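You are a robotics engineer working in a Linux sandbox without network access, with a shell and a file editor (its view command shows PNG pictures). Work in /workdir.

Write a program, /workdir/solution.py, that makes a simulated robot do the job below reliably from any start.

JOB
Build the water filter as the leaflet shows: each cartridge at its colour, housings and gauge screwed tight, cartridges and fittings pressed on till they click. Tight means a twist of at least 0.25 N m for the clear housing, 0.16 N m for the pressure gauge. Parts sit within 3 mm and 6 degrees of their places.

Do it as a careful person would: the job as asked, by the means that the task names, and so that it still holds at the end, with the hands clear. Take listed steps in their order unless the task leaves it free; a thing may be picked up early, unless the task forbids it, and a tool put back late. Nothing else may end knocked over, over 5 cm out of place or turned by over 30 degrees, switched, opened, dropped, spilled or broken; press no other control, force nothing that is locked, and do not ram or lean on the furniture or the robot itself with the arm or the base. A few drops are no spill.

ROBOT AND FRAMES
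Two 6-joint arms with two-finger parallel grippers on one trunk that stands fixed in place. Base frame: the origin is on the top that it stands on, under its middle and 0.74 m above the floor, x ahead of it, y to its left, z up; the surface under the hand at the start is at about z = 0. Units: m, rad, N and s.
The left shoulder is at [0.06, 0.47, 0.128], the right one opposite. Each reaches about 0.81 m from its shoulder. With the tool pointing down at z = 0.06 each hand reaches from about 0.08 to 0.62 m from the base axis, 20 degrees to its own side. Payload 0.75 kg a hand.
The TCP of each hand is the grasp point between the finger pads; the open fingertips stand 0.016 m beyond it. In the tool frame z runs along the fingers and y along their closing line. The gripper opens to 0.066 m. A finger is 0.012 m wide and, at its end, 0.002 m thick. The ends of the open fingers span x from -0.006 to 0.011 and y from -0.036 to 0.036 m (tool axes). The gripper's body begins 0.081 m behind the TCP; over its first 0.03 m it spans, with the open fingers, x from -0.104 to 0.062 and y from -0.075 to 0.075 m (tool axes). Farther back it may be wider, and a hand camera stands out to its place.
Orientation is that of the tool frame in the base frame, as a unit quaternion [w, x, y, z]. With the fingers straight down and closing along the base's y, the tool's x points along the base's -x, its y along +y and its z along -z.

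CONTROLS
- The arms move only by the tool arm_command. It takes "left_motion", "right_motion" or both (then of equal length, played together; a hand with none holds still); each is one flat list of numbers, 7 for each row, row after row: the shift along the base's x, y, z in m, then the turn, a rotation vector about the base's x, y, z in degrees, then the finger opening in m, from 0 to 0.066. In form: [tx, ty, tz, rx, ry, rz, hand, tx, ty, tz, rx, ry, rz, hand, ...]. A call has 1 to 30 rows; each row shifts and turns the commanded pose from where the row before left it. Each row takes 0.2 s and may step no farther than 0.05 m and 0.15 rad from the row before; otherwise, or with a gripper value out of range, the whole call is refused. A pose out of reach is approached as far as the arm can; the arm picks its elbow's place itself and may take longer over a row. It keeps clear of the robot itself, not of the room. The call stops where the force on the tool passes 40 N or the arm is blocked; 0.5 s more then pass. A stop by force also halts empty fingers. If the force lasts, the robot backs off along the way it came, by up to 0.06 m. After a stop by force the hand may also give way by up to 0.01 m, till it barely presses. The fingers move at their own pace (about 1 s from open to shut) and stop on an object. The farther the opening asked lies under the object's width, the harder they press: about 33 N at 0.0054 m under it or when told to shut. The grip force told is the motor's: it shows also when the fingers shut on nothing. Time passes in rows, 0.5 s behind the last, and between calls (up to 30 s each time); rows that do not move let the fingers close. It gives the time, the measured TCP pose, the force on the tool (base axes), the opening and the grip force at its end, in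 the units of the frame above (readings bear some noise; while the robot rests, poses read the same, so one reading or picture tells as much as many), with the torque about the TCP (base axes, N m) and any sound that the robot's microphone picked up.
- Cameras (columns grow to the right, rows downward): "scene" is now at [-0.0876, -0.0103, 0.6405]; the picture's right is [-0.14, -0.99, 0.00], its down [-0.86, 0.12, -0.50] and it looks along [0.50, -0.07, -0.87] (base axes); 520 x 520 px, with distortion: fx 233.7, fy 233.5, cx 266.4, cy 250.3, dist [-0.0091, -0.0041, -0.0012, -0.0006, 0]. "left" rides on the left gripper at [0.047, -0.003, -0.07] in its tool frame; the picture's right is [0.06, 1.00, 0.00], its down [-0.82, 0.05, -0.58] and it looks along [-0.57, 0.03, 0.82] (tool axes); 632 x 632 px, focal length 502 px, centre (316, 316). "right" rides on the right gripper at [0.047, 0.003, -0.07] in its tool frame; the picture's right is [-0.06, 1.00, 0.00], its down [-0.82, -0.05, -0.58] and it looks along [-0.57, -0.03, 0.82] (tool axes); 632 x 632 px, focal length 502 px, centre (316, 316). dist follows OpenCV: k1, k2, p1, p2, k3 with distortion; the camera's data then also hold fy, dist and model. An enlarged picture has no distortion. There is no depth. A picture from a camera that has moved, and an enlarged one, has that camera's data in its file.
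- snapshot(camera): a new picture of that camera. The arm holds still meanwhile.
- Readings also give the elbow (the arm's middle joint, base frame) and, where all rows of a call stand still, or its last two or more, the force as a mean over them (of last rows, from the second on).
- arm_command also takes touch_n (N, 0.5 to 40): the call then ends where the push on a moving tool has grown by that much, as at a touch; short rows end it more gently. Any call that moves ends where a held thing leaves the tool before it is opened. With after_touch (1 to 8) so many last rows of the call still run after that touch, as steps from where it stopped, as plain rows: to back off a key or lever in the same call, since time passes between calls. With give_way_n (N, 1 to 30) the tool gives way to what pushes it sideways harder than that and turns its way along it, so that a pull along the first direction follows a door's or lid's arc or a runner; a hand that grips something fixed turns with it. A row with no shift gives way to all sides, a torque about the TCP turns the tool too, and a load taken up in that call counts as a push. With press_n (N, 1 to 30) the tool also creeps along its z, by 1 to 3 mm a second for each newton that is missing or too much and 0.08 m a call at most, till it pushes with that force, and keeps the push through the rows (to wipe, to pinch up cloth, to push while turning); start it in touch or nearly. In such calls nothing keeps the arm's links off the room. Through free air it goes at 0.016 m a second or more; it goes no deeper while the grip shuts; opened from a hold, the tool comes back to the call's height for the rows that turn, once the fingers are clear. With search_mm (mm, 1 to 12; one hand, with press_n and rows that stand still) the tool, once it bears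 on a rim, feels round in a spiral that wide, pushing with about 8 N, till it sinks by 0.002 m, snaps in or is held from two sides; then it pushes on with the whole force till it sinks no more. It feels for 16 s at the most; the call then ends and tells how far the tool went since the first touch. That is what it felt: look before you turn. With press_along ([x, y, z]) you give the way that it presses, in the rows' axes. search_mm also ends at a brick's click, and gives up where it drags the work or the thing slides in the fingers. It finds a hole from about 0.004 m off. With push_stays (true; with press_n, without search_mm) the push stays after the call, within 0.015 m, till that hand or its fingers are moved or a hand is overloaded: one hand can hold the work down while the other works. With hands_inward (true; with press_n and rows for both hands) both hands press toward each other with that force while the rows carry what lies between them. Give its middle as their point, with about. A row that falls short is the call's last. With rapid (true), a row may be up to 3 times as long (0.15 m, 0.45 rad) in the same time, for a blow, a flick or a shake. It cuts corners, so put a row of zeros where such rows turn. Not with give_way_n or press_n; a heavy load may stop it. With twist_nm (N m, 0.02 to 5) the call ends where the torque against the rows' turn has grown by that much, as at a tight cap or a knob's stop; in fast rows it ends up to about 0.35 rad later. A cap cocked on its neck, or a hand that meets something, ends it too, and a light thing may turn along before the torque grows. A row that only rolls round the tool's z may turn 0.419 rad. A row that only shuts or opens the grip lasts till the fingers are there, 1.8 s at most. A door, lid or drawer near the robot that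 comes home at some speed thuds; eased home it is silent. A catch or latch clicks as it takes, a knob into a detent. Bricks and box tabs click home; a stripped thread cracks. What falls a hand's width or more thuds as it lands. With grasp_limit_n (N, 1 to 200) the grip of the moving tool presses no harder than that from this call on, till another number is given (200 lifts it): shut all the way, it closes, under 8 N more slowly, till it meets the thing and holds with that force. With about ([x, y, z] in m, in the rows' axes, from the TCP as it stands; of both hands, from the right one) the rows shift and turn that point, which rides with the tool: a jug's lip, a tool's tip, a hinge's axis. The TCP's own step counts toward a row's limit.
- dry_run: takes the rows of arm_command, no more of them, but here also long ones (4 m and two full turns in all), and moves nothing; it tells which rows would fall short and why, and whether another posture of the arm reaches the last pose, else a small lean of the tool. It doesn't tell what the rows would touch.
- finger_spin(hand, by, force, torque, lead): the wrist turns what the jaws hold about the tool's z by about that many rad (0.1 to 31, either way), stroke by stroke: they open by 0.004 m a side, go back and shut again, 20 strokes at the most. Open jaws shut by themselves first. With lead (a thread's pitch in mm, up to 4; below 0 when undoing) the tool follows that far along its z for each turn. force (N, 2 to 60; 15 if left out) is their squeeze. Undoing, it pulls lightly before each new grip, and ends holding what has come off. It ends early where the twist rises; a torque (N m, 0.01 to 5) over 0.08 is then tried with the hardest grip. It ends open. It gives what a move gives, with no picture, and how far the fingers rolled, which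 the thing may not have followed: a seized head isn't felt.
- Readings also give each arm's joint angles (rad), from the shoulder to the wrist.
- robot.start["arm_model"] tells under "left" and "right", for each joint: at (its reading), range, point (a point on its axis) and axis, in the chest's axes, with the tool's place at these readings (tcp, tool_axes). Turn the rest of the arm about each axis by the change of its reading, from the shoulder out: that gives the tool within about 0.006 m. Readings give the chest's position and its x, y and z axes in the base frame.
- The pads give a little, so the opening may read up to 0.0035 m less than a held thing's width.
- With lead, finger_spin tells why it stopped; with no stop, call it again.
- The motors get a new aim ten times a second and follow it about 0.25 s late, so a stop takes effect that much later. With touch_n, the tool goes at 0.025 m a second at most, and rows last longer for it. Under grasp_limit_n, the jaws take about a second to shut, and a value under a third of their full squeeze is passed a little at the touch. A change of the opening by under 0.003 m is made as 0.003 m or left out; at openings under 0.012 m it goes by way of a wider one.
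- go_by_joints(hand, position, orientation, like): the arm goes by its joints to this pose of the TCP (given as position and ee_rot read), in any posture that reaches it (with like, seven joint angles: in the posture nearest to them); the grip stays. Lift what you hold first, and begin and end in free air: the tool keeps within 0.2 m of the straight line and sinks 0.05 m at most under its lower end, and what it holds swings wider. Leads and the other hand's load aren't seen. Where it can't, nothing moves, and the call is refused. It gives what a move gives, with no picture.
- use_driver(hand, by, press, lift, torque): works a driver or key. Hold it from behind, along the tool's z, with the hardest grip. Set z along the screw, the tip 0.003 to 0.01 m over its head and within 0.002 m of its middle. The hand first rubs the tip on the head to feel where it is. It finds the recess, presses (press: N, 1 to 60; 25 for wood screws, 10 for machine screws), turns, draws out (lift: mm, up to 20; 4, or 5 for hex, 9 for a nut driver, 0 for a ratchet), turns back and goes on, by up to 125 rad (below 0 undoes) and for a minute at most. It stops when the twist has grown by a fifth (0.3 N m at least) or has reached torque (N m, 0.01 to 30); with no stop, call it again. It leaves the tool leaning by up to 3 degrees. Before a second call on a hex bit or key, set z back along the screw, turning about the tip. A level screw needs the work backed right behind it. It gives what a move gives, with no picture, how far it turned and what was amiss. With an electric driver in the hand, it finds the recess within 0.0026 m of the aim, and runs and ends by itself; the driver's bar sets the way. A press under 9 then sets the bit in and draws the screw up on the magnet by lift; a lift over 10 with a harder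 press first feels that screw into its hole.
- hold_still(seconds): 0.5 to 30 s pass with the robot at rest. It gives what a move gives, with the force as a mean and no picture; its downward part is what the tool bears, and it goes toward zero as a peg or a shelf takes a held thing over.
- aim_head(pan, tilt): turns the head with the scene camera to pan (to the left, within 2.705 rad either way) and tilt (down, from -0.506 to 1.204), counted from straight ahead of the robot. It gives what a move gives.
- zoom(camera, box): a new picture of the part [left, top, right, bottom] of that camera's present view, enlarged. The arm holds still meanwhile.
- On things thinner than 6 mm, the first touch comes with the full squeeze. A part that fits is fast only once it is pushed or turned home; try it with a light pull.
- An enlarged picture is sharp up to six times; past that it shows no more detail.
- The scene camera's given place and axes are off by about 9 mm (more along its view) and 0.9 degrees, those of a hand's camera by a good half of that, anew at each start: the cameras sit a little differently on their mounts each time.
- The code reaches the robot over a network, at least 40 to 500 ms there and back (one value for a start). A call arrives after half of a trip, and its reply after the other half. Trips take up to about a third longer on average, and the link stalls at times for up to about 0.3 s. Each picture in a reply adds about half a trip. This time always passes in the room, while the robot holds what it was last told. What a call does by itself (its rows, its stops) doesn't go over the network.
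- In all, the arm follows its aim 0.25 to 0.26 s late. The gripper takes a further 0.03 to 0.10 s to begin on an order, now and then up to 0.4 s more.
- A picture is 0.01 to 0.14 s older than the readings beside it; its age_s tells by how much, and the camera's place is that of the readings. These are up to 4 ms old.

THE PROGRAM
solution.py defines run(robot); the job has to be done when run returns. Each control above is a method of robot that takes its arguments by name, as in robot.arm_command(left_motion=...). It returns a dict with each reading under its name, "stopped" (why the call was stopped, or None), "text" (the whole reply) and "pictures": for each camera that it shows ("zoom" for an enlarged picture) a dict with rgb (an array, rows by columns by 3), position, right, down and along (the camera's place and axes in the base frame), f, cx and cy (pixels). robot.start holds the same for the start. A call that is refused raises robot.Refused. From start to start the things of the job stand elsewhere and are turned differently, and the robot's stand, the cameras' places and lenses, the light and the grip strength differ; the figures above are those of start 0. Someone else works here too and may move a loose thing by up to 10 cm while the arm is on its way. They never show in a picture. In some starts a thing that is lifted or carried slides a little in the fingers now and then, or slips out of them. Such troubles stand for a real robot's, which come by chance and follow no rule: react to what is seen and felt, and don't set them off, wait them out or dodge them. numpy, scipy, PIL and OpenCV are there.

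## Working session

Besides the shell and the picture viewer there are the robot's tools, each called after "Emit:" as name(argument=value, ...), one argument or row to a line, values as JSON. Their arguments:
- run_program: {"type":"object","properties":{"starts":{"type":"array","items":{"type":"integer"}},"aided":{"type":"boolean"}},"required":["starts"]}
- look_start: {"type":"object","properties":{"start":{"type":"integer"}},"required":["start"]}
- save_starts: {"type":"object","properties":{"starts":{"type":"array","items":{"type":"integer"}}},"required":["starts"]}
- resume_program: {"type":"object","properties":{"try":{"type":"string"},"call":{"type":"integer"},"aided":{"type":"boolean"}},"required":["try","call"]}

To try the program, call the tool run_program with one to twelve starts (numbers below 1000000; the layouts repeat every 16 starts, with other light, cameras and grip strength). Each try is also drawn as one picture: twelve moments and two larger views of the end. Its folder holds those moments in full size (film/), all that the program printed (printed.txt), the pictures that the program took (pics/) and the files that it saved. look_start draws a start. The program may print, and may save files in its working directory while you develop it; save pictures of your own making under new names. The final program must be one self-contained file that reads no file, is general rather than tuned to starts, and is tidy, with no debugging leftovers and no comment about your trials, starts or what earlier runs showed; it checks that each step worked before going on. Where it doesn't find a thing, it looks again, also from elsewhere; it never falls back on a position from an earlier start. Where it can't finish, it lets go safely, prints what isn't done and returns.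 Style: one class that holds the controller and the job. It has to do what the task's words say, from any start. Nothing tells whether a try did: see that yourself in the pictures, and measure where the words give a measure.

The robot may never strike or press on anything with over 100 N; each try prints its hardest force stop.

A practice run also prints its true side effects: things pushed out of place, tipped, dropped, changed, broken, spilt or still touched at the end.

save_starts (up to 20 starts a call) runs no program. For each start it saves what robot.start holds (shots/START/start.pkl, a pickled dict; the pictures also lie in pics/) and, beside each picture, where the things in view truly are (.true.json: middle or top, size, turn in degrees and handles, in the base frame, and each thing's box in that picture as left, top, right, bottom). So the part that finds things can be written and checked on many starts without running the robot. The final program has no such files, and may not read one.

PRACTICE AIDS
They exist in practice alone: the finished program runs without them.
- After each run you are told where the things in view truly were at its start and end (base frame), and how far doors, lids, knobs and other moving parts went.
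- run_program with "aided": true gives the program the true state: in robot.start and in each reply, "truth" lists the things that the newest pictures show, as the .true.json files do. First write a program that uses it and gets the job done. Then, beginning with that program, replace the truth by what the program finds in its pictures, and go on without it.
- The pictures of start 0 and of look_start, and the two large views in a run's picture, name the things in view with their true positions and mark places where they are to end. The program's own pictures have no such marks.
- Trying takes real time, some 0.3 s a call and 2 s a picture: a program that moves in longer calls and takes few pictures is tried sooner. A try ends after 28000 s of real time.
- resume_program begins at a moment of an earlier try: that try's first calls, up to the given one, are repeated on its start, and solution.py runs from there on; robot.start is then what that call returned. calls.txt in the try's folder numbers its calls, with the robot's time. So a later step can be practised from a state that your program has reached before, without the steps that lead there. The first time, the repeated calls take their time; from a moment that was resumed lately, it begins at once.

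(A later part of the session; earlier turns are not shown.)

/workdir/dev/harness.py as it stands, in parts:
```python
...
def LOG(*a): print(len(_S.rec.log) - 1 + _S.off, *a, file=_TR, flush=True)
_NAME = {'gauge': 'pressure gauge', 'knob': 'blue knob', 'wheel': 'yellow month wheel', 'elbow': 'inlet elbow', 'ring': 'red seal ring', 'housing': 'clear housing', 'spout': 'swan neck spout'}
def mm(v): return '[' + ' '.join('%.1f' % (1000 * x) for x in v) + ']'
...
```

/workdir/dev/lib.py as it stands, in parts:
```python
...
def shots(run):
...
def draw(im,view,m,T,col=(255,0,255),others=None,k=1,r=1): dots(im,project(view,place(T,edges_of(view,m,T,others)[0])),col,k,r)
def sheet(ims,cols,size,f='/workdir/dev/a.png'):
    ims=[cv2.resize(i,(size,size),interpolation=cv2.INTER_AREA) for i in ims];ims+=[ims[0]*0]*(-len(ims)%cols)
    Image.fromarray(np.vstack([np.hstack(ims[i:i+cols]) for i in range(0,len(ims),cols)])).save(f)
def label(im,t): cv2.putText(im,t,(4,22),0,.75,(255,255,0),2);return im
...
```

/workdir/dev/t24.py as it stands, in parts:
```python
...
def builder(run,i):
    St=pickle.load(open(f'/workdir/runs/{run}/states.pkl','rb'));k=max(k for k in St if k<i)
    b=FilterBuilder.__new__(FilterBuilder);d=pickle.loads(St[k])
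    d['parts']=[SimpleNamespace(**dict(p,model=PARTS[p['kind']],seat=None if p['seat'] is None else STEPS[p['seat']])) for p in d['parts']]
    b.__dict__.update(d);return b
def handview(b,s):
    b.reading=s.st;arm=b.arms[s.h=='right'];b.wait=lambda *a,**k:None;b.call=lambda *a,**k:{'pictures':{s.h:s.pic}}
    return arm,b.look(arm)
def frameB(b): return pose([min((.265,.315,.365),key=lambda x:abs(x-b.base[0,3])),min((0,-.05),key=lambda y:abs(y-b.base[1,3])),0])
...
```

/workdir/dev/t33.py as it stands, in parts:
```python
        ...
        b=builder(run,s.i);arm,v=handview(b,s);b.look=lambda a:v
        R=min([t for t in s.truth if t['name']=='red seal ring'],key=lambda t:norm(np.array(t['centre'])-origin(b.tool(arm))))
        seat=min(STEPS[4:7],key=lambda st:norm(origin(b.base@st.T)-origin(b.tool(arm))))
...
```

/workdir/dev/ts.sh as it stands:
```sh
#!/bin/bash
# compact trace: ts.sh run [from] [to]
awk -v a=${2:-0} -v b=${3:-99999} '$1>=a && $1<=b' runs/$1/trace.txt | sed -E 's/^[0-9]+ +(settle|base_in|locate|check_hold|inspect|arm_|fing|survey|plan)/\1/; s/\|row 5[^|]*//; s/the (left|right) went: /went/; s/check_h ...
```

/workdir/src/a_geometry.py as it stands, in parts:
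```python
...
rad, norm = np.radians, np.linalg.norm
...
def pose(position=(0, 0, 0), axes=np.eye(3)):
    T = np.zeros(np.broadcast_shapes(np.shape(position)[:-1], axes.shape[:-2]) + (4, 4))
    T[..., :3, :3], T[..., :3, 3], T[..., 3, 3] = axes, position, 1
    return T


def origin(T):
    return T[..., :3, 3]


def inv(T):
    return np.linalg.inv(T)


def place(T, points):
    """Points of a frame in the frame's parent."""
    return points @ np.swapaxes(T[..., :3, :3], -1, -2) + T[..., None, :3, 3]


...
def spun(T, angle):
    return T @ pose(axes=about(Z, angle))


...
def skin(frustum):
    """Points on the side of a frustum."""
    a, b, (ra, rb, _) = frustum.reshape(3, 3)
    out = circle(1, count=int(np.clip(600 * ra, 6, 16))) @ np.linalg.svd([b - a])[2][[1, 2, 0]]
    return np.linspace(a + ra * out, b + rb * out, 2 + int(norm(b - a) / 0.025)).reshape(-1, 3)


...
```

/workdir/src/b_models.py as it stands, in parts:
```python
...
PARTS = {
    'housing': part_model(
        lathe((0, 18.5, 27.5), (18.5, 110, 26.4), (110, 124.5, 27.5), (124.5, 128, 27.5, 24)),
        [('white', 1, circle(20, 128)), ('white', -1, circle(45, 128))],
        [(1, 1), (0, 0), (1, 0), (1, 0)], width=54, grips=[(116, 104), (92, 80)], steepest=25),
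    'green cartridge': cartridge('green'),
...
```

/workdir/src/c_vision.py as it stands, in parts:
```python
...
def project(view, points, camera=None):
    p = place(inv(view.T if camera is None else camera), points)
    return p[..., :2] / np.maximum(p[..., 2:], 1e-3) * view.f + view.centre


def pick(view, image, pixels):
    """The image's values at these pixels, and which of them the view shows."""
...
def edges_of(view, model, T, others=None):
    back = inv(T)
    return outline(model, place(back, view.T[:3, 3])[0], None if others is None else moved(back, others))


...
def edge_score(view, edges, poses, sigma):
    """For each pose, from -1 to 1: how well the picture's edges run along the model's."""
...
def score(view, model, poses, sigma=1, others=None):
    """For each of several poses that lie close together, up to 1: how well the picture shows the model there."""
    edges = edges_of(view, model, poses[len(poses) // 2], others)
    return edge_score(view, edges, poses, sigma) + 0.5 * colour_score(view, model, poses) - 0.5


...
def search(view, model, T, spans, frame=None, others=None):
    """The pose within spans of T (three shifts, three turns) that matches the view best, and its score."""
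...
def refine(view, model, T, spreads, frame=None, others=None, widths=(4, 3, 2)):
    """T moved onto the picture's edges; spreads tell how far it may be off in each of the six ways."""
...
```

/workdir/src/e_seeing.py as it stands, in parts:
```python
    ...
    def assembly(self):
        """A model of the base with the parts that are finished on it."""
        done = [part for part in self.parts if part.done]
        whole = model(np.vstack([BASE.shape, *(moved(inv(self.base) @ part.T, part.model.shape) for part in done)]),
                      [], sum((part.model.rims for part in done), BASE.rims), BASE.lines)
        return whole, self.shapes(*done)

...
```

```bash
cd /workdir && for s in 0 3 5; do echo "--- $s"; dev/ts.sh 031_start$s | cut -c1-900; done; cat dev/t24.py dev/t31.py dev/lib.py; ls runs/031_start0
```

```text
--- 0
6 find_base q0.57 20 calibrate left [ 0.2 0.4 0.1 -1.2 1.9 -0.8] [2.9 -5.3 -10.1] [-3.2 4.1 -2.0] q0.65 48 calibrate right [-0.2 -0.9 -0.3 3.5 2.3 -0.8] [5.3 3.4 -5.5] [-5.5 -1.3 -0.2] q0.67 
50 == gauge t103 plan left gauge at [0.342 0.338] tilt0 c0.0 loc [3.2 -2.2 -0.5] L0/0 q0.89 s[-0.9 0.6 -0.5] hold [2.1 -1.4 -2.1] L1/0 w0.0387 q0.85 B[0.8 -0.7 0.5] q0.54 s[-0.3 -0.5 0.4] went[-0.0002, 0.0004, -0.0005] hold [1.5 -1.6 -0.4] L2/0 w0.0387 q0.87 B[0.7 -0.8 0.6] q0.71 inspect rel[0.5 -0.1 4.5] [0.5 -0.1 -0.5] L0/0 q0.71 
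86 == gauge t181 loc [0.9 -0.6 -0.3] L0/0 q0.79 s[-0.6 0.0 -0.5] rolled: 15.184 rolled: 3.508|TIGHT B[0.4 -0.9 0.2] q0.77 inspect rel[0.1 -0.0 0.5] [0.1 0.0 0.5] L0/0 q0.80 
99 == knob t295 plan right knob at [ 0.473 -0.33 ] tilt8 c0.4 loc [3.1 0.9 0.4] L0/0 q0.46 s[0.7 0.6 1.1] hold [-0.6 1.0 -0.6] L2/1 w0.0323 q0.43 B[-0.8 0.7 0.2] q0.73 s[-0.4 -0.2 -0.3] went[-0.0011, -0.0011, -0.0131]|snap B[-0.3 0.5 0.3] q0.79 inspect rel[-0.0 -0.2 2.9] [-0.0 -0.2 2.4] L0/0 q0.42 
124 == wheel t342 plan left wheel at [0.16 0.224] tilt8 c0.3 loc [1.4 0.6 -0.5] L0/0 q0.85 s[0.2 0.3 -0.3] hold [0.3 -1.4 -0.0] L1/1 w0.0285 q0.89 B[0.7 -1.3 -0.0] q0.48 s[-0.2 0.9 -0.5] went[-0.0019, 0.003, -0.008]|snap B[0.4 -1.1 0.6] q0.78 inspect rel[-0.7 0.3 1.4] [-0.7 0.3 0.9] L0/0 q0.92 
154 == elbow t397 plan left elbow at [0.158 0.301] tilt0 c0.6 loc [2.4 0.7 -0.6] L0/0 dyaw0.2 q0.78 s[-0.3 -0.4 0.3] hold [3.1 5.7 -3.2] L5/1 dyaw-0.7 w0.0237 q0.49 hold [3.0 5.1 -4.6] L0/4 dyaw-0.5 w0.0237 q0.47 175 SETBACK the base is not where it was s[-0.6 1.9 -0.3] 
183 == elbow t456 plan left elbow at [0.179 0.002] tilt0 c0.6 loc [-0.3 0.9 -0.1] L0/0 dyaw0.4 q0.75 loc [-0.1 0.9 -0.3] L0/0 dyaw0.3 q0.75 s[-0.4 0.4 -0.6] hold [2.9 5.7 -3.4] L5/1 dyaw-0.5 w0.0237 q0.49 hold [3.9 5.6 -4.4] L1/5 dyaw0.0 w0.0237 q0.49 210 SETBACK the base is not where it was s[-1.7 -0.4 -0.5] 
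218 == elbow t524 plan left elbow at [0.378 0.28 ] tilt0 c0.6 loc [2.8 -2.3 0.3] L1/0 dyaw0.4 q0.80 loc [3.0 -2.3 0.1] L1/0 dyaw0.4 q0.84 s[0.9 0.3 0.0] hold [2.9 6.4 -3.8] L5/1 dyaw-0.9 w0.0237 q0.47 hold [3.4 5.5 -4.2] L1/5 dyaw-0.1 w0.0237 q0.50 244 SETBACK the base is not where it was s[-0.6 2.4 1.1] 
251 == elbow t585 plan left elbow at [0.179 0.002] tilt0 c0.6 loc [-0.5 0.4 0.1] L0/0 dyaw0.3 q0.70 loc [-0.2 0.8 -0.3] L0/0 dyaw0.1 q0.74 s[0.3 -0.7 1.0] hold [3.6 5.7 -4.5] L7/2 dyaw-0.1 w0.0237 q0.45 hold [3.4 4.7 -4.4] L2/6 dyaw-1.5 w0.0237 q0.48 279 SETBACK the base is not where it was s[-1.6 0.9 -1.1] 
287 == elbow t654 plan left elbow at [0.258 0.361] tilt0 c0.6 loc [3.3 -1.5 -0.2] L1/0 dyaw0.7 q0.79 loc [3.7 -1.4 -0.4] L1/0 dyaw0.7 q0.78 s[-0.4 0.3 -0.4] hold [3.1 8.7 -6.0] L9/1 dyaw-1.7 w0.0237 q0.44 hold [3.2 5.2 -5.0] L5/9 dyaw1.0 w0.0237 q0.48 313 SETBACK the base is not where it was s[1.2 1.2 -1.2] 
323 == elbow t718 plan left elbow at [ 0.181 -0.039] tilt0 c0.6 loc [0.2 1.0 -0.2] L0/0 dyaw-0.0 q0.77 loc [0.2 1.1 -0.3] L0/0 dyaw-0.0 q0.76 s[-0.6 1.3 -0.8] hold [3.4 5.6 -3.4] L4/0 dyaw0.6 w0.0237 q0.45 hold [4.2 5.1 -3.9] L0/3 dyaw0.9 w0.0237 q0.46 346 SETBACK the base is not where it was s[-0.5 1.5 -0.6] 
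354 == elbow t780 plan left elbow at [0.18 0.241] tilt0 c0.6 loc [1.5 0.3 -0.4] L1/0 dyaw-0.2 q0.77 loc [1.6 0.3 -0.2] L1/0 dyaw-0.3 q0.77 s[-0.1 0.6 -0.6] hold [3.3 5.9 -3.9] L4/1 dyaw0.1 w0.0237 q0.49 hold [3.3 5.4 -4.0] L0/5 dyaw-0.7 w0.0237 q0.50 379 SETBACK the base is not where it was s[-0.5 2.0 -0.9] 
387 == elbow t842 plan left elbow at [0.14 0.322] tilt0 c0.6 loc [2.5 0.9 -0.4] L1/0 dyaw0.5 q0.74 loc [2.7 1.0 -0.4] L1/0 dyaw0.5 q0.74 s[0.2 -0.2 0.3] hold [3.6 5.5 -3.1] L5/1 dyaw0.5 w0.0237 q0.46 hold [4.0 5.5 -3.6] L1/5 dyaw0.1 w0.0237 q0.50 411 SETBACK the base is not where it was s[-0.9 3.0 -0.1] 
--- 3
6 find_base q0.53 32 calibrate left [-0.3 0.1 0.3 2. -0.9 -2. ] [-5.6 3.8 4.2] [1.1 2.8 1.2] q0.84 57 calibrate right [ 0.2 0.7 -0.5 0.8 -1.1 -2.4] [-0.5 2.3 1.6] [7.8 -1.9 -2.5] q0.70 
59 == gauge t103 plan left gauge at [0.287 0.33 ] tilt0 c0.0 72 SETBACK the gauge is not where it was 
72 == gauge t126 plan left gauge at [0.325 0.378] tilt0 c0.0 loc [-0.3 -0.6 1.2] L0/0 q0.74 s[0.1 0.4 -0.8] hold [-1.2 0.5 0.6] L0/1 w0.0389 q0.75 B[-0.8 0.7 0.4] q0.79 s[-0.5 -0.4 1.0] went[-0.0001, 0.0001, -0.0009] hold [-1.2 0.9 0.3] L1/0 w0.0389 q0.76 B[-0.5 0.6 0.2] q0.78 inspect rel[-0.4 0.3 4.9] [-0.4 0.3 -0.1] L0/0 q0.91 
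99 == gauge t178 loc [-1.0 0.7 0.2] L0/0 q0.87 s[-0.5 -0.0 -1.1] rolled: 18.326 rolled: 0.471|TIGHT B[-1.1 0.4 0.2] q0.78 inspect rel[-0.2 0.2 0.7] [0.8 0.2 0.7] L0/0 q0.86 
112 == knob t283 plan right knob at [0.124 0.035] tilt0 c0.0 loc [-0.5 -1.2 0.4] L0/0 q0.42 s[1.2 -0.3 -0.3] hold [-0.0 1.1 -0.6] L4/0 w0.0324 q0.30 B[-0.7 0.7 -0.1] q0.73 s[0.3 -0.7 -0.7] went[-0.0004, -0.0011, 0.0001] hold [-0.9 0.1 0.8] L3/1 w0.0324 q0.29 B[-0.6 0.6 0.0] q0.83 inspect rel[-0.1 -1.0 4.6] [-0.1 -1.0 3.1] L0/0 q0.40 
142 == knob t342 s[-0.9 0.8 0.3] snap B[-0.7 0.5 -0.1] q0.81 inspect rel[-0.2 -0.9 3.3] [-0.2 -0.9 2.8] L0/0 q0.41 
156 == wheel t364 plan left wheel at [0.182 0.235] tilt0 c0.0 loc [-0.3 1.9 0.1] L0/0 q0.88 s[0.3 0.4 -0.7] hold [-1.7 0.0 0.2] L1/1 w0.0292 q0.88 B[-2.3 0.5 0.6] q0.50 s[0.2 0.1 -0.0] went[-0.0013, 0.0027, -0.0083]|snap B[-2.4 0.3 0.1] q0.84 inspect rel[-0.4 0.1 1.3] [-0.4 0.1 0.8] L0/0 q0.88 
185 == elbow t408 plan left elbow at [0.249 0.433] tilt0 c0.7 loc [0.8 0.7 0.8] L0/0 dyaw-0.6 q0.77 s[0.2 -1.1 0.9] hold [0.1 2.7 -3.3] L8/1 dyaw2.4 w0.0238 q0.46 hold [-0.8 0.9 -2.4] L1/6 dyaw0.2 w0.0238 q0.44 205 SETBACK the base is not where it was s[0.3 0.3 -0.3] 
213 == elbow t460 plan left elbow at [0.26 0.36] tilt0 c0.6 loc [-0.2 0.4 1.2] L1/0 dyaw0.2 q0.79 s[-0.2 0.5 -0.8] hold [-1.0 -2.6 1.0] L1/1 dyaw-0.7 w0.0238 q0.56 229 SETBACK the base is not where it was s[-0.5 -0.1 0.5] 
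237 == elbow t502 plan left elbow at [0.26 0.28] tilt0 c0.6 loc [-0.1 0.9 1.3] L1/0 dyaw-0.3 q0.76 s[-1.1 0.2 -0.7] hold [-0.4 -1.9 0.6] L1/1 dyaw-0.1 w0.0238 q0.55 253 SETBACK the base is not where it was s[-0.2 0.6 0.3] 
261 == elbow t544 plan left elbow at [0.18 0.001] tilt0 c0.6 loc [-0.8 1.6 0.3] L0/0 dyaw-0.5 q0.74 s[0.0 -0.2 0.7] hold [-0.1 1.1 -2.9] L5/1 dyaw0.9 w0.0234 q0.46 277 SETBACK the base is not where it was s[-0.6 0.7 -0.4] 
285 == elbow t590 plan left elbow at [0.139 0.241] tilt0 c0.6 loc [-0.0 2.0 0.7] L1/0 dyaw-0.5 q0.77 s[0.6 -0.0 0.5] hold [-0.2 1.4 -2.1] L4/1 dyaw0.6 w0.0238 q0.43 301 SETBACK the base is not where it was s[-0.2 2.3 0.7] 
308 == elbow t632 plan left elbow at [ 0.18 -0.038] tilt0 c0.6 loc [-1.8 1.9 -0.1] L0/0 dyaw-0.3 q0.75 loc [-1.8 1.7 -0.4] L0/0 dyaw-0.3 q0.77 s[-0.2 0.7 -0.0] hold [-0.7 -2.4 1.3] L0/1 dyaw-0.8 w0.0238 q0.56 328 SETBACK the base is not where it was s[0.1 0.4 -0.7] 
336 == elbow t684 plan left elbow at [0.18 0. ] tilt0 c0.6 loc [-0.9 1.9 0.2] L0/0 dyaw0.3 q0.77 s[-0.3 0.8 -0.1] hold [-0.5 -2.6 1.1] L0/1 dyaw-0.1 w0.0238 q0.53 352 SETBACK the base is not where it was s[-3.1 2.3 -0.1] 
360 == elbow t731 plan left elbow at [0.257 0.282] tilt0 c0.6 loc [-0.8 0.8 1.2] L1/0 dyaw-0.6 q0.79 s[0.5 0.9 -0.0] hold [-0.8 -2.0 0.8] L0/1 dyaw0.1 w0.0238 q0.57 376 SETBACK the base is not where it was s[-3.0 1.6 1.2] 
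--- 5
6 find_base q0.57 29 calibrate left [ 0.4 0.4 0.6 -3.4 0.1 -3.9] [-8.4 0.4 10.1] [6.5 14.2 1.9] q0.79 57 calibrate right [ 0. -0.8 -0.5 -0.1 3.3 -0.8] [6.3 2.0 2.8] [8.4 14.8 -2.8] q0.64 
59 == gauge t105 plan left gauge at [0.43 0.41] tilt0 c0.0 loc [-2.7 0.8 0.5] L0/0 q0.91 s[-0.1 0.2 -0.6] hold [-0.6 1.5 -0.1] L1/1 w0.0385 q0.77 B[-0.9 1.6 0.2] q0.77 s[0.5 0.1 -0.4] went[-0.0001, 0.0004, -0.0004] hold [-0.5 2.1 -0.1] L1/0 w0.0385 q0.77 B[-0.6 1.3 -0.0] q0.80 inspect rel[0.1 0.0 4.8] [0.1 0.1 -0.2] L0/0 q0.66 
94 == gauge t177 loc [-0.6 1.5 -0.3] L0/0 q0.65 s[-0.5 -0.3 -0.0] rolled: 18.326 rolled: 0.14|TIGHT B[-1.0 1.5 -0.0] q0.79 inspect rel[0.3 -0.1 0.1] [0.3 -0.1 0.1] L0/0 q0.71 
107 == knob t281 plan right knob at [ 0.345 -0.43 ] tilt0 c0.0 loc [2.6 0.2 -0.8] L0/0 q0.37 s[-0.2 -0.1 -0.3] hold [0.6 1.3 -0.2] L3/0 w0.0325 q0.37 B[0.3 0.8 -0.1] q0.76 s[-0.4 -0.4 0.3] went[0.002, 0.0032, -0.0039] hold [0.2 -0.5 -1.9] L0/25 w0.0325 q0.38 B[0.2 0.7 0.1] q0.80 inspect rel[0.3 0.9 16.0] [-2.7 -4.1 6.5] L0/27 q0.19 
134 == knob t328 s[-0.1 -0.9 -0.6] B[0.4 0.8 -0.0] q0.81 inspect rel[1.0 1.0 15.8] [-2.0 -4.0 6.3] L0/24 q0.25 
148 == knob t351 s[-0.6 0.3 0.5] B[0.4 0.7 0.1] q0.81 inspect rel[1.0 1.1 14.9] [-2.0 -2.9 5.4] L0/22 q0.27 
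162 == knob t374 s[-0.9 -0.5 0.1] B[0.2 0.8 -0.1] q0.81 inspect rel[-0.9 -1.0 4.8] [-0.9 -1.0 3.3] L0/0 q0.44 
176 == knob t397 s[-0.6 -0.8 -0.9] snap B[0.4 0.9 0.1] q0.82 inspect rel[-1.0 -0.9 3.7] [-1.0 -0.8 3.2] L0/0 q0.45 
190 == wheel t420 plan left wheel at [0.167 0.297] tilt0 c0.1 loc [-0.2 2.6 0.2] L0/0 q0.89 s[-0.5 -0.1 -1.1] hold [-0.9 1.6 -0.7] L1/1 w0.0285 q0.79 B[-0.8 1.3 -0.5] q0.42 s[0.0 0.2 0.5] went[-0.0001, 0.0009, -0.0076]|snap B[-1.1 0.8 -0.6] q0.84 inspect rel[-0.2 0.1 0.7] [-0.2 0.1 0.2] L0/0 q0.90 
217 == elbow t464 plan left elbow at [0.294 0.356] tilt0 c0.6 223 SETBACK the elbow is not where it was 
223 == elbow t474 plan left elbow at [0.221 0.332] tilt16 c1.2 loc [-3.3 1.0 1.1] L0/0 dyaw0.1 q0.77 s[-0.4 1.3 -0.4] hold [-0.2 0.7 1.0] L2/2 dyaw-0.2 w0.0230 q0.70 243 SETBACK the base is not where it was s[-0.3 0.2 1.0] 
251 == elbow t526 plan left elbow at [0.18 0. ] tilt0 c0.5 loc [0.7 1.5 -0.4] L0/0 dyaw0.4 q0.56 s[0.8 -0.9 -0.1] hold [-0.5 0.2 0.3] L2/0 dyaw0.9 w0.0238 q0.40 B[-0.7 0.5 -0.3] q0.72 s[-0.3 0.5 -0.1] went[0.0001, 0.0001, 0.0] hold [-0.5 -1.1 -1.6] L2/1 dyaw-0.4 w0.0238 q0.41 B[-0.1 0.3 -0.1] q0.83 inspect rel[0.3 0.1 2.1] [0.2 -0.2 1.0] L0/0 dyaw-0.2 yaw-2.2 q0.43 
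282 == elbow t589 s[0.2 1.1 -0.2] snap 295 SETBACK the base is not where it was 
295 == elbow t612 s[0.3 0.9 -0.7] 307 SETBACK the base is not where it was 
307 == elbow t634 s[0.3 0.3 -1.2] 320 SETBACK the base is not where it was 
320 == elbow t657 s[0.4 0.7 -0.2] 335 SETBACK the base is not where it was 
335 == elbow t683 s[0.9 0.0 0.6] B[-0.8 0.3 -0.3] q0.33 inspect rel[0.8 0.2 1.6] [0.2 0.2 1.5] L0/0 dyaw-0.5 yaw-2.5 q0.50 
350 == ring t709 plan right ring at [ 0.477 -0.168] tilt0 c3.1 loc [0.5 1.9 0.9] L0/0 q0.87 s[-1.2 -0.2 0.5] hold [-1.6 -0.5 -0.5] L2/1 w0.0057 q0.97 B[-1.2 -0.1 -0.4] q0.59 s[-0.6 -0.9 -0.2] s[-0.0 0.6 0.6] B[-1.4 -0.2 -0.4] q0.87 inspect rel[-0.0 -0.5 11.2] [-0.1 0.1 0.4] L12/12 q0.87 
378 == ring t751 s[-0.2 0.3 0.3] s[-0.3 -1.4 -0.7] B[-2.1 0.8 0.4] q0.55 inspect rel[0.7 -0.2 0.1] [-0.3 -0.2 0.4] L0/0 q0.55 
389 == ring t774 plan right ring at [ 0.485 -0.097] tilt0 c3.1 loc [-0.1 1.7 0.9] L0/0 q0.87 s[0.3 0.5 0.1] hold [-0.8 1.0 0.1] L1/1 w0.0055 q0.95 B[-0.3 1.1 -0.6] q0.43 s[0.0 -0.1 -0.1] s[1.6 -0.1 2.9] B[-0.6 0.9 -0.2] q0.55 inspect rel[0.2 0.2 13.4] [0.3 0.3 0.5] L19/20 q0.55 
417 == ring t814 s[0.3 -0.4 0.5] s[-0.1 -0.1 -0.1] B[-0.8 0.6 -0.2] q0.81 inspect rel[-0.1 0.4 -0.1] [-0.1 0.4 0.2] L0/0 q0.81 
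430 == ring t840 plan right ring at [ 0.495 -0.025] tilt8 c3.5 loc [0.3 1.6 0.8] L0/0 q0.84 s[0.3 0.8 -1.1] hold [0.4 1.0 -0.4] L0/0 w0.0055 q0.95 446 SETBACK the base is not where it was s[-0.1 -1.2 -1.0] 
457 == ring t885 plan right ring at [ 0.14 -0.081] tilt0 c3.3 loc [-0.5 0.3 -0.2] L1/0 q0.91 s[-0.1 -1.1 -0.2] hold [-0.4 1.5 -0.2] L1/1 w0.0055 q0.85 B[0.5 1.7 -1.2] q0.37 s[-0.6 0.1 0.3] s[0.9 1.8 2.4] B[0.3 1.5 -0.5] q0.54 inspect rel[0.8 0.3 12.6] [0.5 0.2 -0.3] L20/22 q0.54 
485 == ring t927 s[-0.6 -0.7 0.1] s[-1.6 -0.3 2.0] B[0.6 0.0 -0.2] q0.79 inspect rel[-0.4 0.4 -0.1] [-0.4 0.4 0.2] L0/0 q0.79 
495 == white cartridge t950 plan left white cartridge at [0.285 0.262] tilt0 c0.0 loc [-0.8 1.6 0.6] L0/0 q0.77 s[0.1 0.8 -0.8] hold [-0.3 1.1 -0.3] L0/1 w0.0343 q0.62 B[-0.0 0.4 -0.4] q0.54 s[0.7 0.8 0.3] went[-0.0001, 0.0, -0.0102]|snap B[-0.2 0.0 -0.4] q0.76 inspect rel[-0.4 -0.6 1.1] [-0.4 -0.7 1.1] L0/1 q0.61 
524 == black cartridge t996 plan right black cartridge at [0.149 0.08 ] tilt0 c0.0 loc [-1.8 -0.8 -0.6] L0/0 q0.86 s[0.5 0.2 0.3] hold [-2.1 -1.0 1.4] L3/0 w0.0345 q0.64 B[-0.9 1.2 -0.3] q0.81 s[-0.4 0.0 1.2] went[0.0003, 0.0007, -0.0054] hold [-0.7 0.9 0.2] L3/4 w0.0345 q0.58 B[-0.9 0.7 -0.3] q0.75 inspect rel[-0.3 -0.3 6.2] [-0.3 -0.4 0.2] L0/0 q0.82 
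556 == black cartridge t1046 s[0.3 -0.5 -0.8] snap B[-1.2 0.8 -0.3] q0.81 inspect rel[-0.4 -0.3 -0.1] [-0.4 -0.4 -0.1] L0/0 q0.83 
572 == black cartridge t1074 s[-0.4 -0.5 -0.6] B[-1.1 0.8 -0.4] q0.81 inspect rel[-0.3 0.0 -0.4] [-0.3 -0.1 -0.4] L0/0 q0.79 
585 == black cartridge t1097 s[0.3 -0.2 -0.4] B[-1.1 0.8 -0.3] q0.81 inspect rel[-0.4 -0.4 -0.2] [-0.5 -0.4 -0.2] L0/0 q0.80 
599 == black cartridge t1123 s[-0.5 0.1 -0.8] B[-1.1 0.8 -0.4] q0.80 inspect rel[-0.4 -0.1 -0.4] [-0.4 -0.2 -0.4] L0/0 q0.77 
612 == black cartridge t1146 s[-0.0 -0.0 0.5] B[-0.9 0.6 -0.3] q0.81 inspect rel[-0.5 -0.4 -0.4] [-0.5 -0.6 -0.4] L0/1 q0.79 
625 == black cartridge t1170 s[0.1 0.4 0.7] B[-0.9 0.8 -0.1] q0.83 inspect rel[-0.4 -0.4 -0.3] [-0.5 -0.5 -0.3] L0/0 q0.78 
639 == black cartridge t1194 s[0.7 -0.3 -0.4] B[-0.9 0.7 -0.3] q0.83 inspect rel[-0.4 -0.4 -0.4] [-0.4 -0.5 -0.4] L0/0 q0.79 
from lib import *
def builder(run,i):
    St=pickle.load(open(f'/workdir/runs/{run}/states.pkl','rb'));k=max(k for k in St if k<i)
    b=FilterBuilder.__new__(FilterBuilder);d=pickle.loads(St[k])
    d['parts']=[SimpleNamespace(**dict(p,model=PARTS[p['kind']],seat=None if p['seat'] is None else STEPS[p['seat']])) for p in d['parts']]
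    b.__dict__.update(d);return b
def handview(b,s):
    b.reading=s.st;arm=b.arms[s.h=='right'];b.wait=lambda *a,**k:None;b.call=lambda *a,**k:{'pictures':{s.h:s.pic}}
    return arm,b.look(arm)
def frameB(b): return pose([min((.265,.315,.365),key=lambda x:abs(x-b.base[0,3])),min((0,-.05),key=lambda y:abs(y-b.base[1,3])),0])
if __name__=='__main__':
  ims=[];m=PARTS['ring']
  for run in('018_start2','018_start4','018_start7'):
    for s in shots(run):
        if s.h=='scene' or not .004<s.st[s.h+'_grip_width']<.0068: continue
        R=[t for t in s.truth if 'ring' in t['name'] and 'rest' not in t['name'] and t['centre'][2]>.06]
        if not R: continue
        b=builder(run,s.i);arm,v=handview(b,s);tool=b.tool(arm)
        c=place(b.base@inv(frameB(b)),np.array(R[0]['centre']))[0];side=np.sign(place(inv(tool),c)[0,1])
        T0=pose(place(tool,np.array([0,side*.0254,.012]))[0]-.003*Z)
        fr=pose(place(tool,np.array([0,0,.012]))[0],tool[:3,:3])
        t=time.time();T,q=search(v,m,T0,[.004,.001,.005,.0,.12,.0],fr)
        T=refine(v,m,T,[.002,.001,.002,.03,.05,0.03],fr,widths=(8,5,3,2))
        e=misfit(v,match(v,m,T,2),T);H=inv(tool)@T
        print(run,s.i,s.h,'%.2f'%q,'%.2f'%edge_score(v,edges_of(v,m,T),T,1),'n',len(e),'res %.2f'%np.median(abs(e)),'err',(1e3*(place(T,.003*Z)[0]-c)).round(1),'lean %.1f'%np.degrees(lean(T)),R[0]['tilt'],'hold',(1e3*place(H,.003*Z)[0]).round(1),np.degrees(H[:2,2]).round(1),'%.1fs'%(time.time()-t))
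        im=s.pic['rgb'].copy();draw(im,v,m,T,(0,255,255));ims.append(im[:400,:400] if side<0 else im[:400,232:])
  sheet(ims[:9],3,450)
from t24 import *
ims=[]
for run,i in(('027_start4',77),('027_start2',95),('027_start5',83)):
    s=[s for s in shots(run) if s.i==i][0];b=builder(run,i);arm,v=handview(b,s)
    whole,others=b.assembly();im=s.pic['rgb'].copy();draw(im,v,whole,b.base,(0,255,0))
    T,q=search(v,whole,b.base,[.003,.003,0,0,0,0]);T=refine(v,whole,T,[0.002, 0.002, 0.001, 0.002, 0.002, 0.005],widths=(8,5,3,2))
    draw(im,v,whole,T,(255,0,255));ims.append(im);print(q,edge_score(v,edges_of(v,whole,T),T,1),origin(T)-origin(b.base))
sheet(ims,3,520)
import sys,glob,pickle,time,re;sys.path.insert(0,'/workdir/dev')
exec(''.join(open(f).read() for f in sorted(glob.glob('/workdir/src/*.py'))))
from PIL import Image
np.set_printoptions(precision=4,suppress=True,linewidth=170)
def unpack(r):
    if isinstance(r,str): return r
    d=dict(r);d['pictures']={c:dict(p,rgb=cv2.imdecode(p['rgb'],1)) for c,p in r['pictures'].items()};return d
def load(run): return pickle.load(open(glob.glob(f'/workdir/runs/{run}/log.pkl')[0],'rb'))
def readpose(d,h): return pose(d[h+'_position'],Rotation.from_quat(np.roll(d[h+'_ee_rot'],-1)).as_matrix())
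def shots(run):
    st={};out=[]
    for i,(name,kw,r) in enumerate(load(run)):
        if isinstance(r,str): continue
        st.update(r)
        if name in('snapshot','zoom'):
            p=list(unpack(r)['pictures'].values())[0];h=kw['camera']
            out.append(SimpleNamespace(i=i,name=name,h=h,pic=p,truth=r.get('truth'),st=dict(st),read=readpose(st,h) if h!='scene' else None))
    return out
def dots(im,px,col=(255,0,255),k=1,r=1):
    for u in px: cv2.circle(im,tuple(((u+.5)*k).clip(-9999,9999).astype(int).tolist()),r,col,-1)
def draw(im,view,m,T,col=(255,0,255),others=None,k=1,r=1): dots(im,project(view,place(T,edges_of(view,m,T,others)[0])),col,k,r)
def sheet(ims,cols,size,f='/workdir/dev/a.png'):
    ims=[cv2.resize(i,(size,size),interpolation=cv2.INTER_AREA) for i in ims];ims+=[ims[0]*0]*(-len(ims)%cols)
    Image.fromarray(np.vstack([np.hstack(ims[i:i+cols]) for i in range(0,len(ims),cols)])).save(f)
def label(im,t): cv2.putText(im,t,(4,22),0,.75,(255,255,0),2);return im
def attach(P,shape):
    d=np.stack([abs(gap_to_shape(P,shape[j:j+1])) for j in range(len(shape))],1);j=d.argmin(1);s=shape[j]
    ax=s[:,3:6]-s[:,:3];t=((P-s[:,:3])*ax).sum(1)/(ax*ax).sum(1);u=P-s[:,:3]-t[:,None]*ax;r=norm(u,axis=1)
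    return j,t,u/r[:,None],(s[:,8]>0)&(abs(r-s[:,8])<1e-4),d.min(1)<1e-4
def rebuild(at,shape):
    j,t,u,bore,on=at;s=shape[j];r=np.where(bore,s[:,8],s[:,6]+t*(s[:,7]-s[:,6]))
    return s[:,:3]+t[:,None]*(s[:,3:6]-s[:,:3])+r[:,None]*u

about_z=lambda a:about(Z,a)
wrap=lambda a:(a+np.pi)%(2*np.pi)-np.pi
def plot(series,w=750,h=190,grid_=.5):
    im=np.full((h,w,3),255,'u1');lo=min(np.min(s) for s,_ in series)-.05;hi=max(np.max(s) for s,_ in series)+.05
    Y_=lambda v:((hi-np.asarray(v))/(hi-lo)*(h-1)).astype(int)
    for g in np.arange(np.ceil(lo/grid_)*grid_,hi,grid_): cv2.line(im,(0,int(Y_(g))),(w,int(Y_(g))),(215,215,215),1)
    for s,c in series:
        P=np.c_[np.linspace(3,w-3,len(s)).astype(int),Y_(s)];cv2.polylines(im,[P.astype('i4')],False,c,1,cv2.LINE_AA)
        for p in P: cv2.circle(im,tuple(p.tolist()),1,c,-1)
    cv2.rectangle(im,(0,0),(w-1,h-1),(0,0,0),1);return im
calls.txt
film
film.png
log.pkl
pics
printed.txt
solution.py
states.pkl
trace.txt
```

```bash
cd /workdir/dev && cat > t34.py <<'E'
from t24 import *
ims=[]
for run,i in(('031_start0',175),('031_start3',229),('031_start5',243),('031_start5',295),('031_start5',446),('031_start5',320)):
    s=[s for s in shots(run) if s.i==i][0];b=builder(run,i);arm,v=handview(b,s)
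    whole,others=b.assembly();im=s.pic['rgb'].copy();draw(im,v,whole,b.base,(0,255,0),others)
    T,q=search(v,whole,b.base,[.004,.004,0,0,0,0],others=others);T=refine(v,whole,T,[0.002, 0.002, 0.001, 0.002, 0.002, 0.005],others=others,widths=(8,5,3,2))
    draw(im,v,whole,T,(255,0,255),others);ims.append(im);e=edges_of(v,whole,T,others)
    print(q,edge_score(v,e,T,1),origin(T)-origin(b.base),len(e[0]),pick(v,v.open,project(v,place(T,e[0])))[1].sum())
sheet(ims,3,520)
E
python t34.py
```

```text
0.14103914624459246 0.1297160050441947 [0.0043 0.0017 0.0005] 722 52
0.059114334883330066 0.04412687023788902 [-0.0006 -0.0028  0.0006] 706 38
0.10829142722450924 0.11028690077089325 [-0.0008  0.0012  0.0011] 698 46
0.2908332808703462 0.2901159619584548 [-0.0009  0.0005 -0.0004] 706 57
0.3791358686828725 0.39751541280464303 [ 0.0007  0.0019 -0.0007] 939 190
0.25171569003527927 0.24369091956834787 [-0.001   0.0007 -0.0002] 706 48
```

View /workdir/dev/a.png

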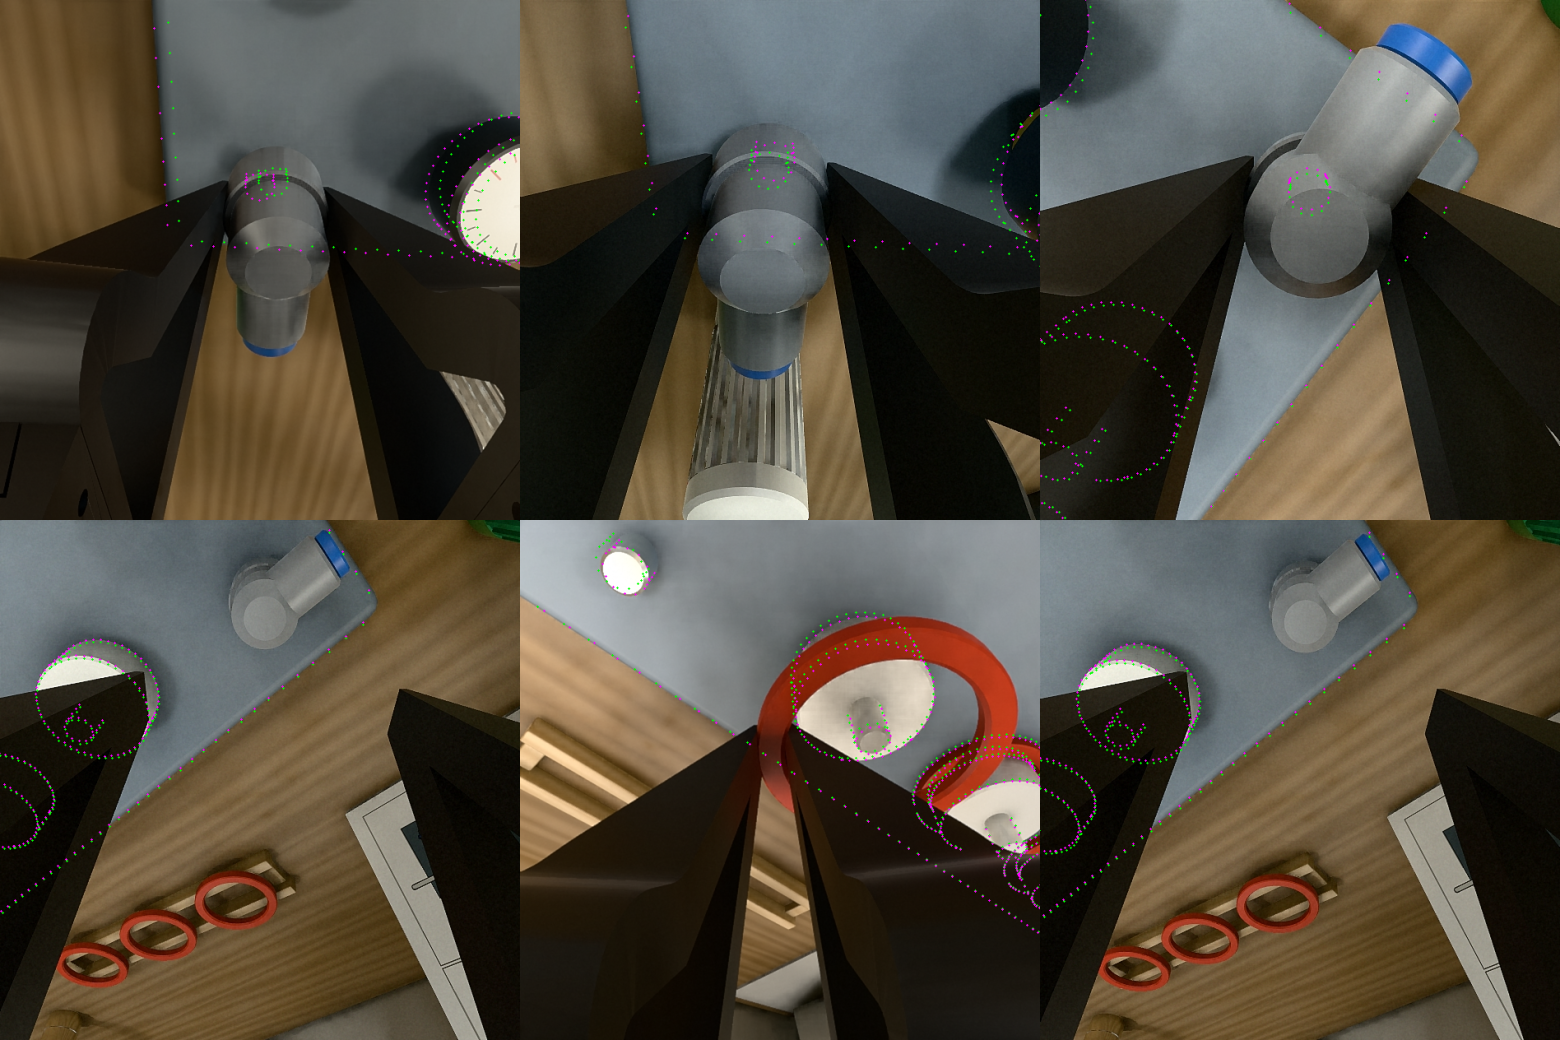

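```bash
cd /workdir/dev && cat > t35.py <<'E'
from t24 import *
NAME={'gauge': 'pressure gauge', 'knob': 'blue knob', 'wheel': 'yellow month wheel', 'elbow': 'inlet elbow', 'ring': 'red seal ring', 'housing': 'clear housing', 'spout': 'swan neck spout'}
def truepose(b,s,kind,near=None):
    m=PARTS[kind];L=[t for t in s.truth if t['name']==NAME.get(kind,kind)]
    if not L: return None,None
    F=b.base@inv(frameB(b));t=L[0] if near is None else min(L,key=lambda t:norm(place(F,np.array(t['centre']))[0]-near))
    T=spun(pose(np.array(t['centre'])),rad(t['yaw']+(180 if kind=='elbow' else 0)))@pose(-np.array([{'elbow': .0075, 'spout': .0255}.get(kind, 0),0,m.skin[:,2].max()/2]))
    return F@T,t
def crop(im,v,T,m,k=3,half=110):
    c=project(v,place(T,m.skin.mean(0)))[0];x,y=(c.clip(half,632-half)-half).astype(int);return x,y
def tile(s,v,m,fits,half=130,k=2):
    x,y=crop(None,v,fits[0][0],m,half=half);im=cv2.resize(s.pic['rgb'],None,fx=k,fy=k,interpolation=cv2.INTER_CUBIC)
    im=(255*(im/255.)**.7).astype('u1')
    for T,col in fits: draw(im,v,m,T,col,k=k)
    return im[k*y:k*(y+2*half),k*x:k*(x+2*half)].copy()
def events(run,word,kind):
    out=[];cur=None
    for l in open(f'/workdir/runs/{run}/trace.txt'):
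        w=l.split()
        if w[1]=='==': cur=l
        if w[1]==word and cur and kind in cur: out.append(int(w[0]))
    return out
if __name__=='__main__':
  kind=sys.argv[1];ims=[]
  for run in sys.argv[2:]:
    S={s.i:s for s in shots(run)}
    for word in('locate','check_hold','inspect'):
        for i in events(run,word,kind)[:1]:
            s=S[i];b=builder(run,i);arm,v=handview(b,s);T,t=truepose(b,s,kind)
            T2=refine(v,PARTS[kind],T,[.002,.002,.0005,.01,.01,.02],widths=(8,5,3,2))
            ims.append(label(tile(s,v,PARTS[kind],[(T2,(255,0,255))]),f'{i} {score(v,PARTS[kind],T2[None])[0]:.2f} {edge_score(v,edges_of(v,PARTS[kind],T2),T2,1):.2f}'))
  sheet(ims,3,520)
E
python t35.py knob 031_start0 031_start3 031_start5
```

```text
(no output)
```

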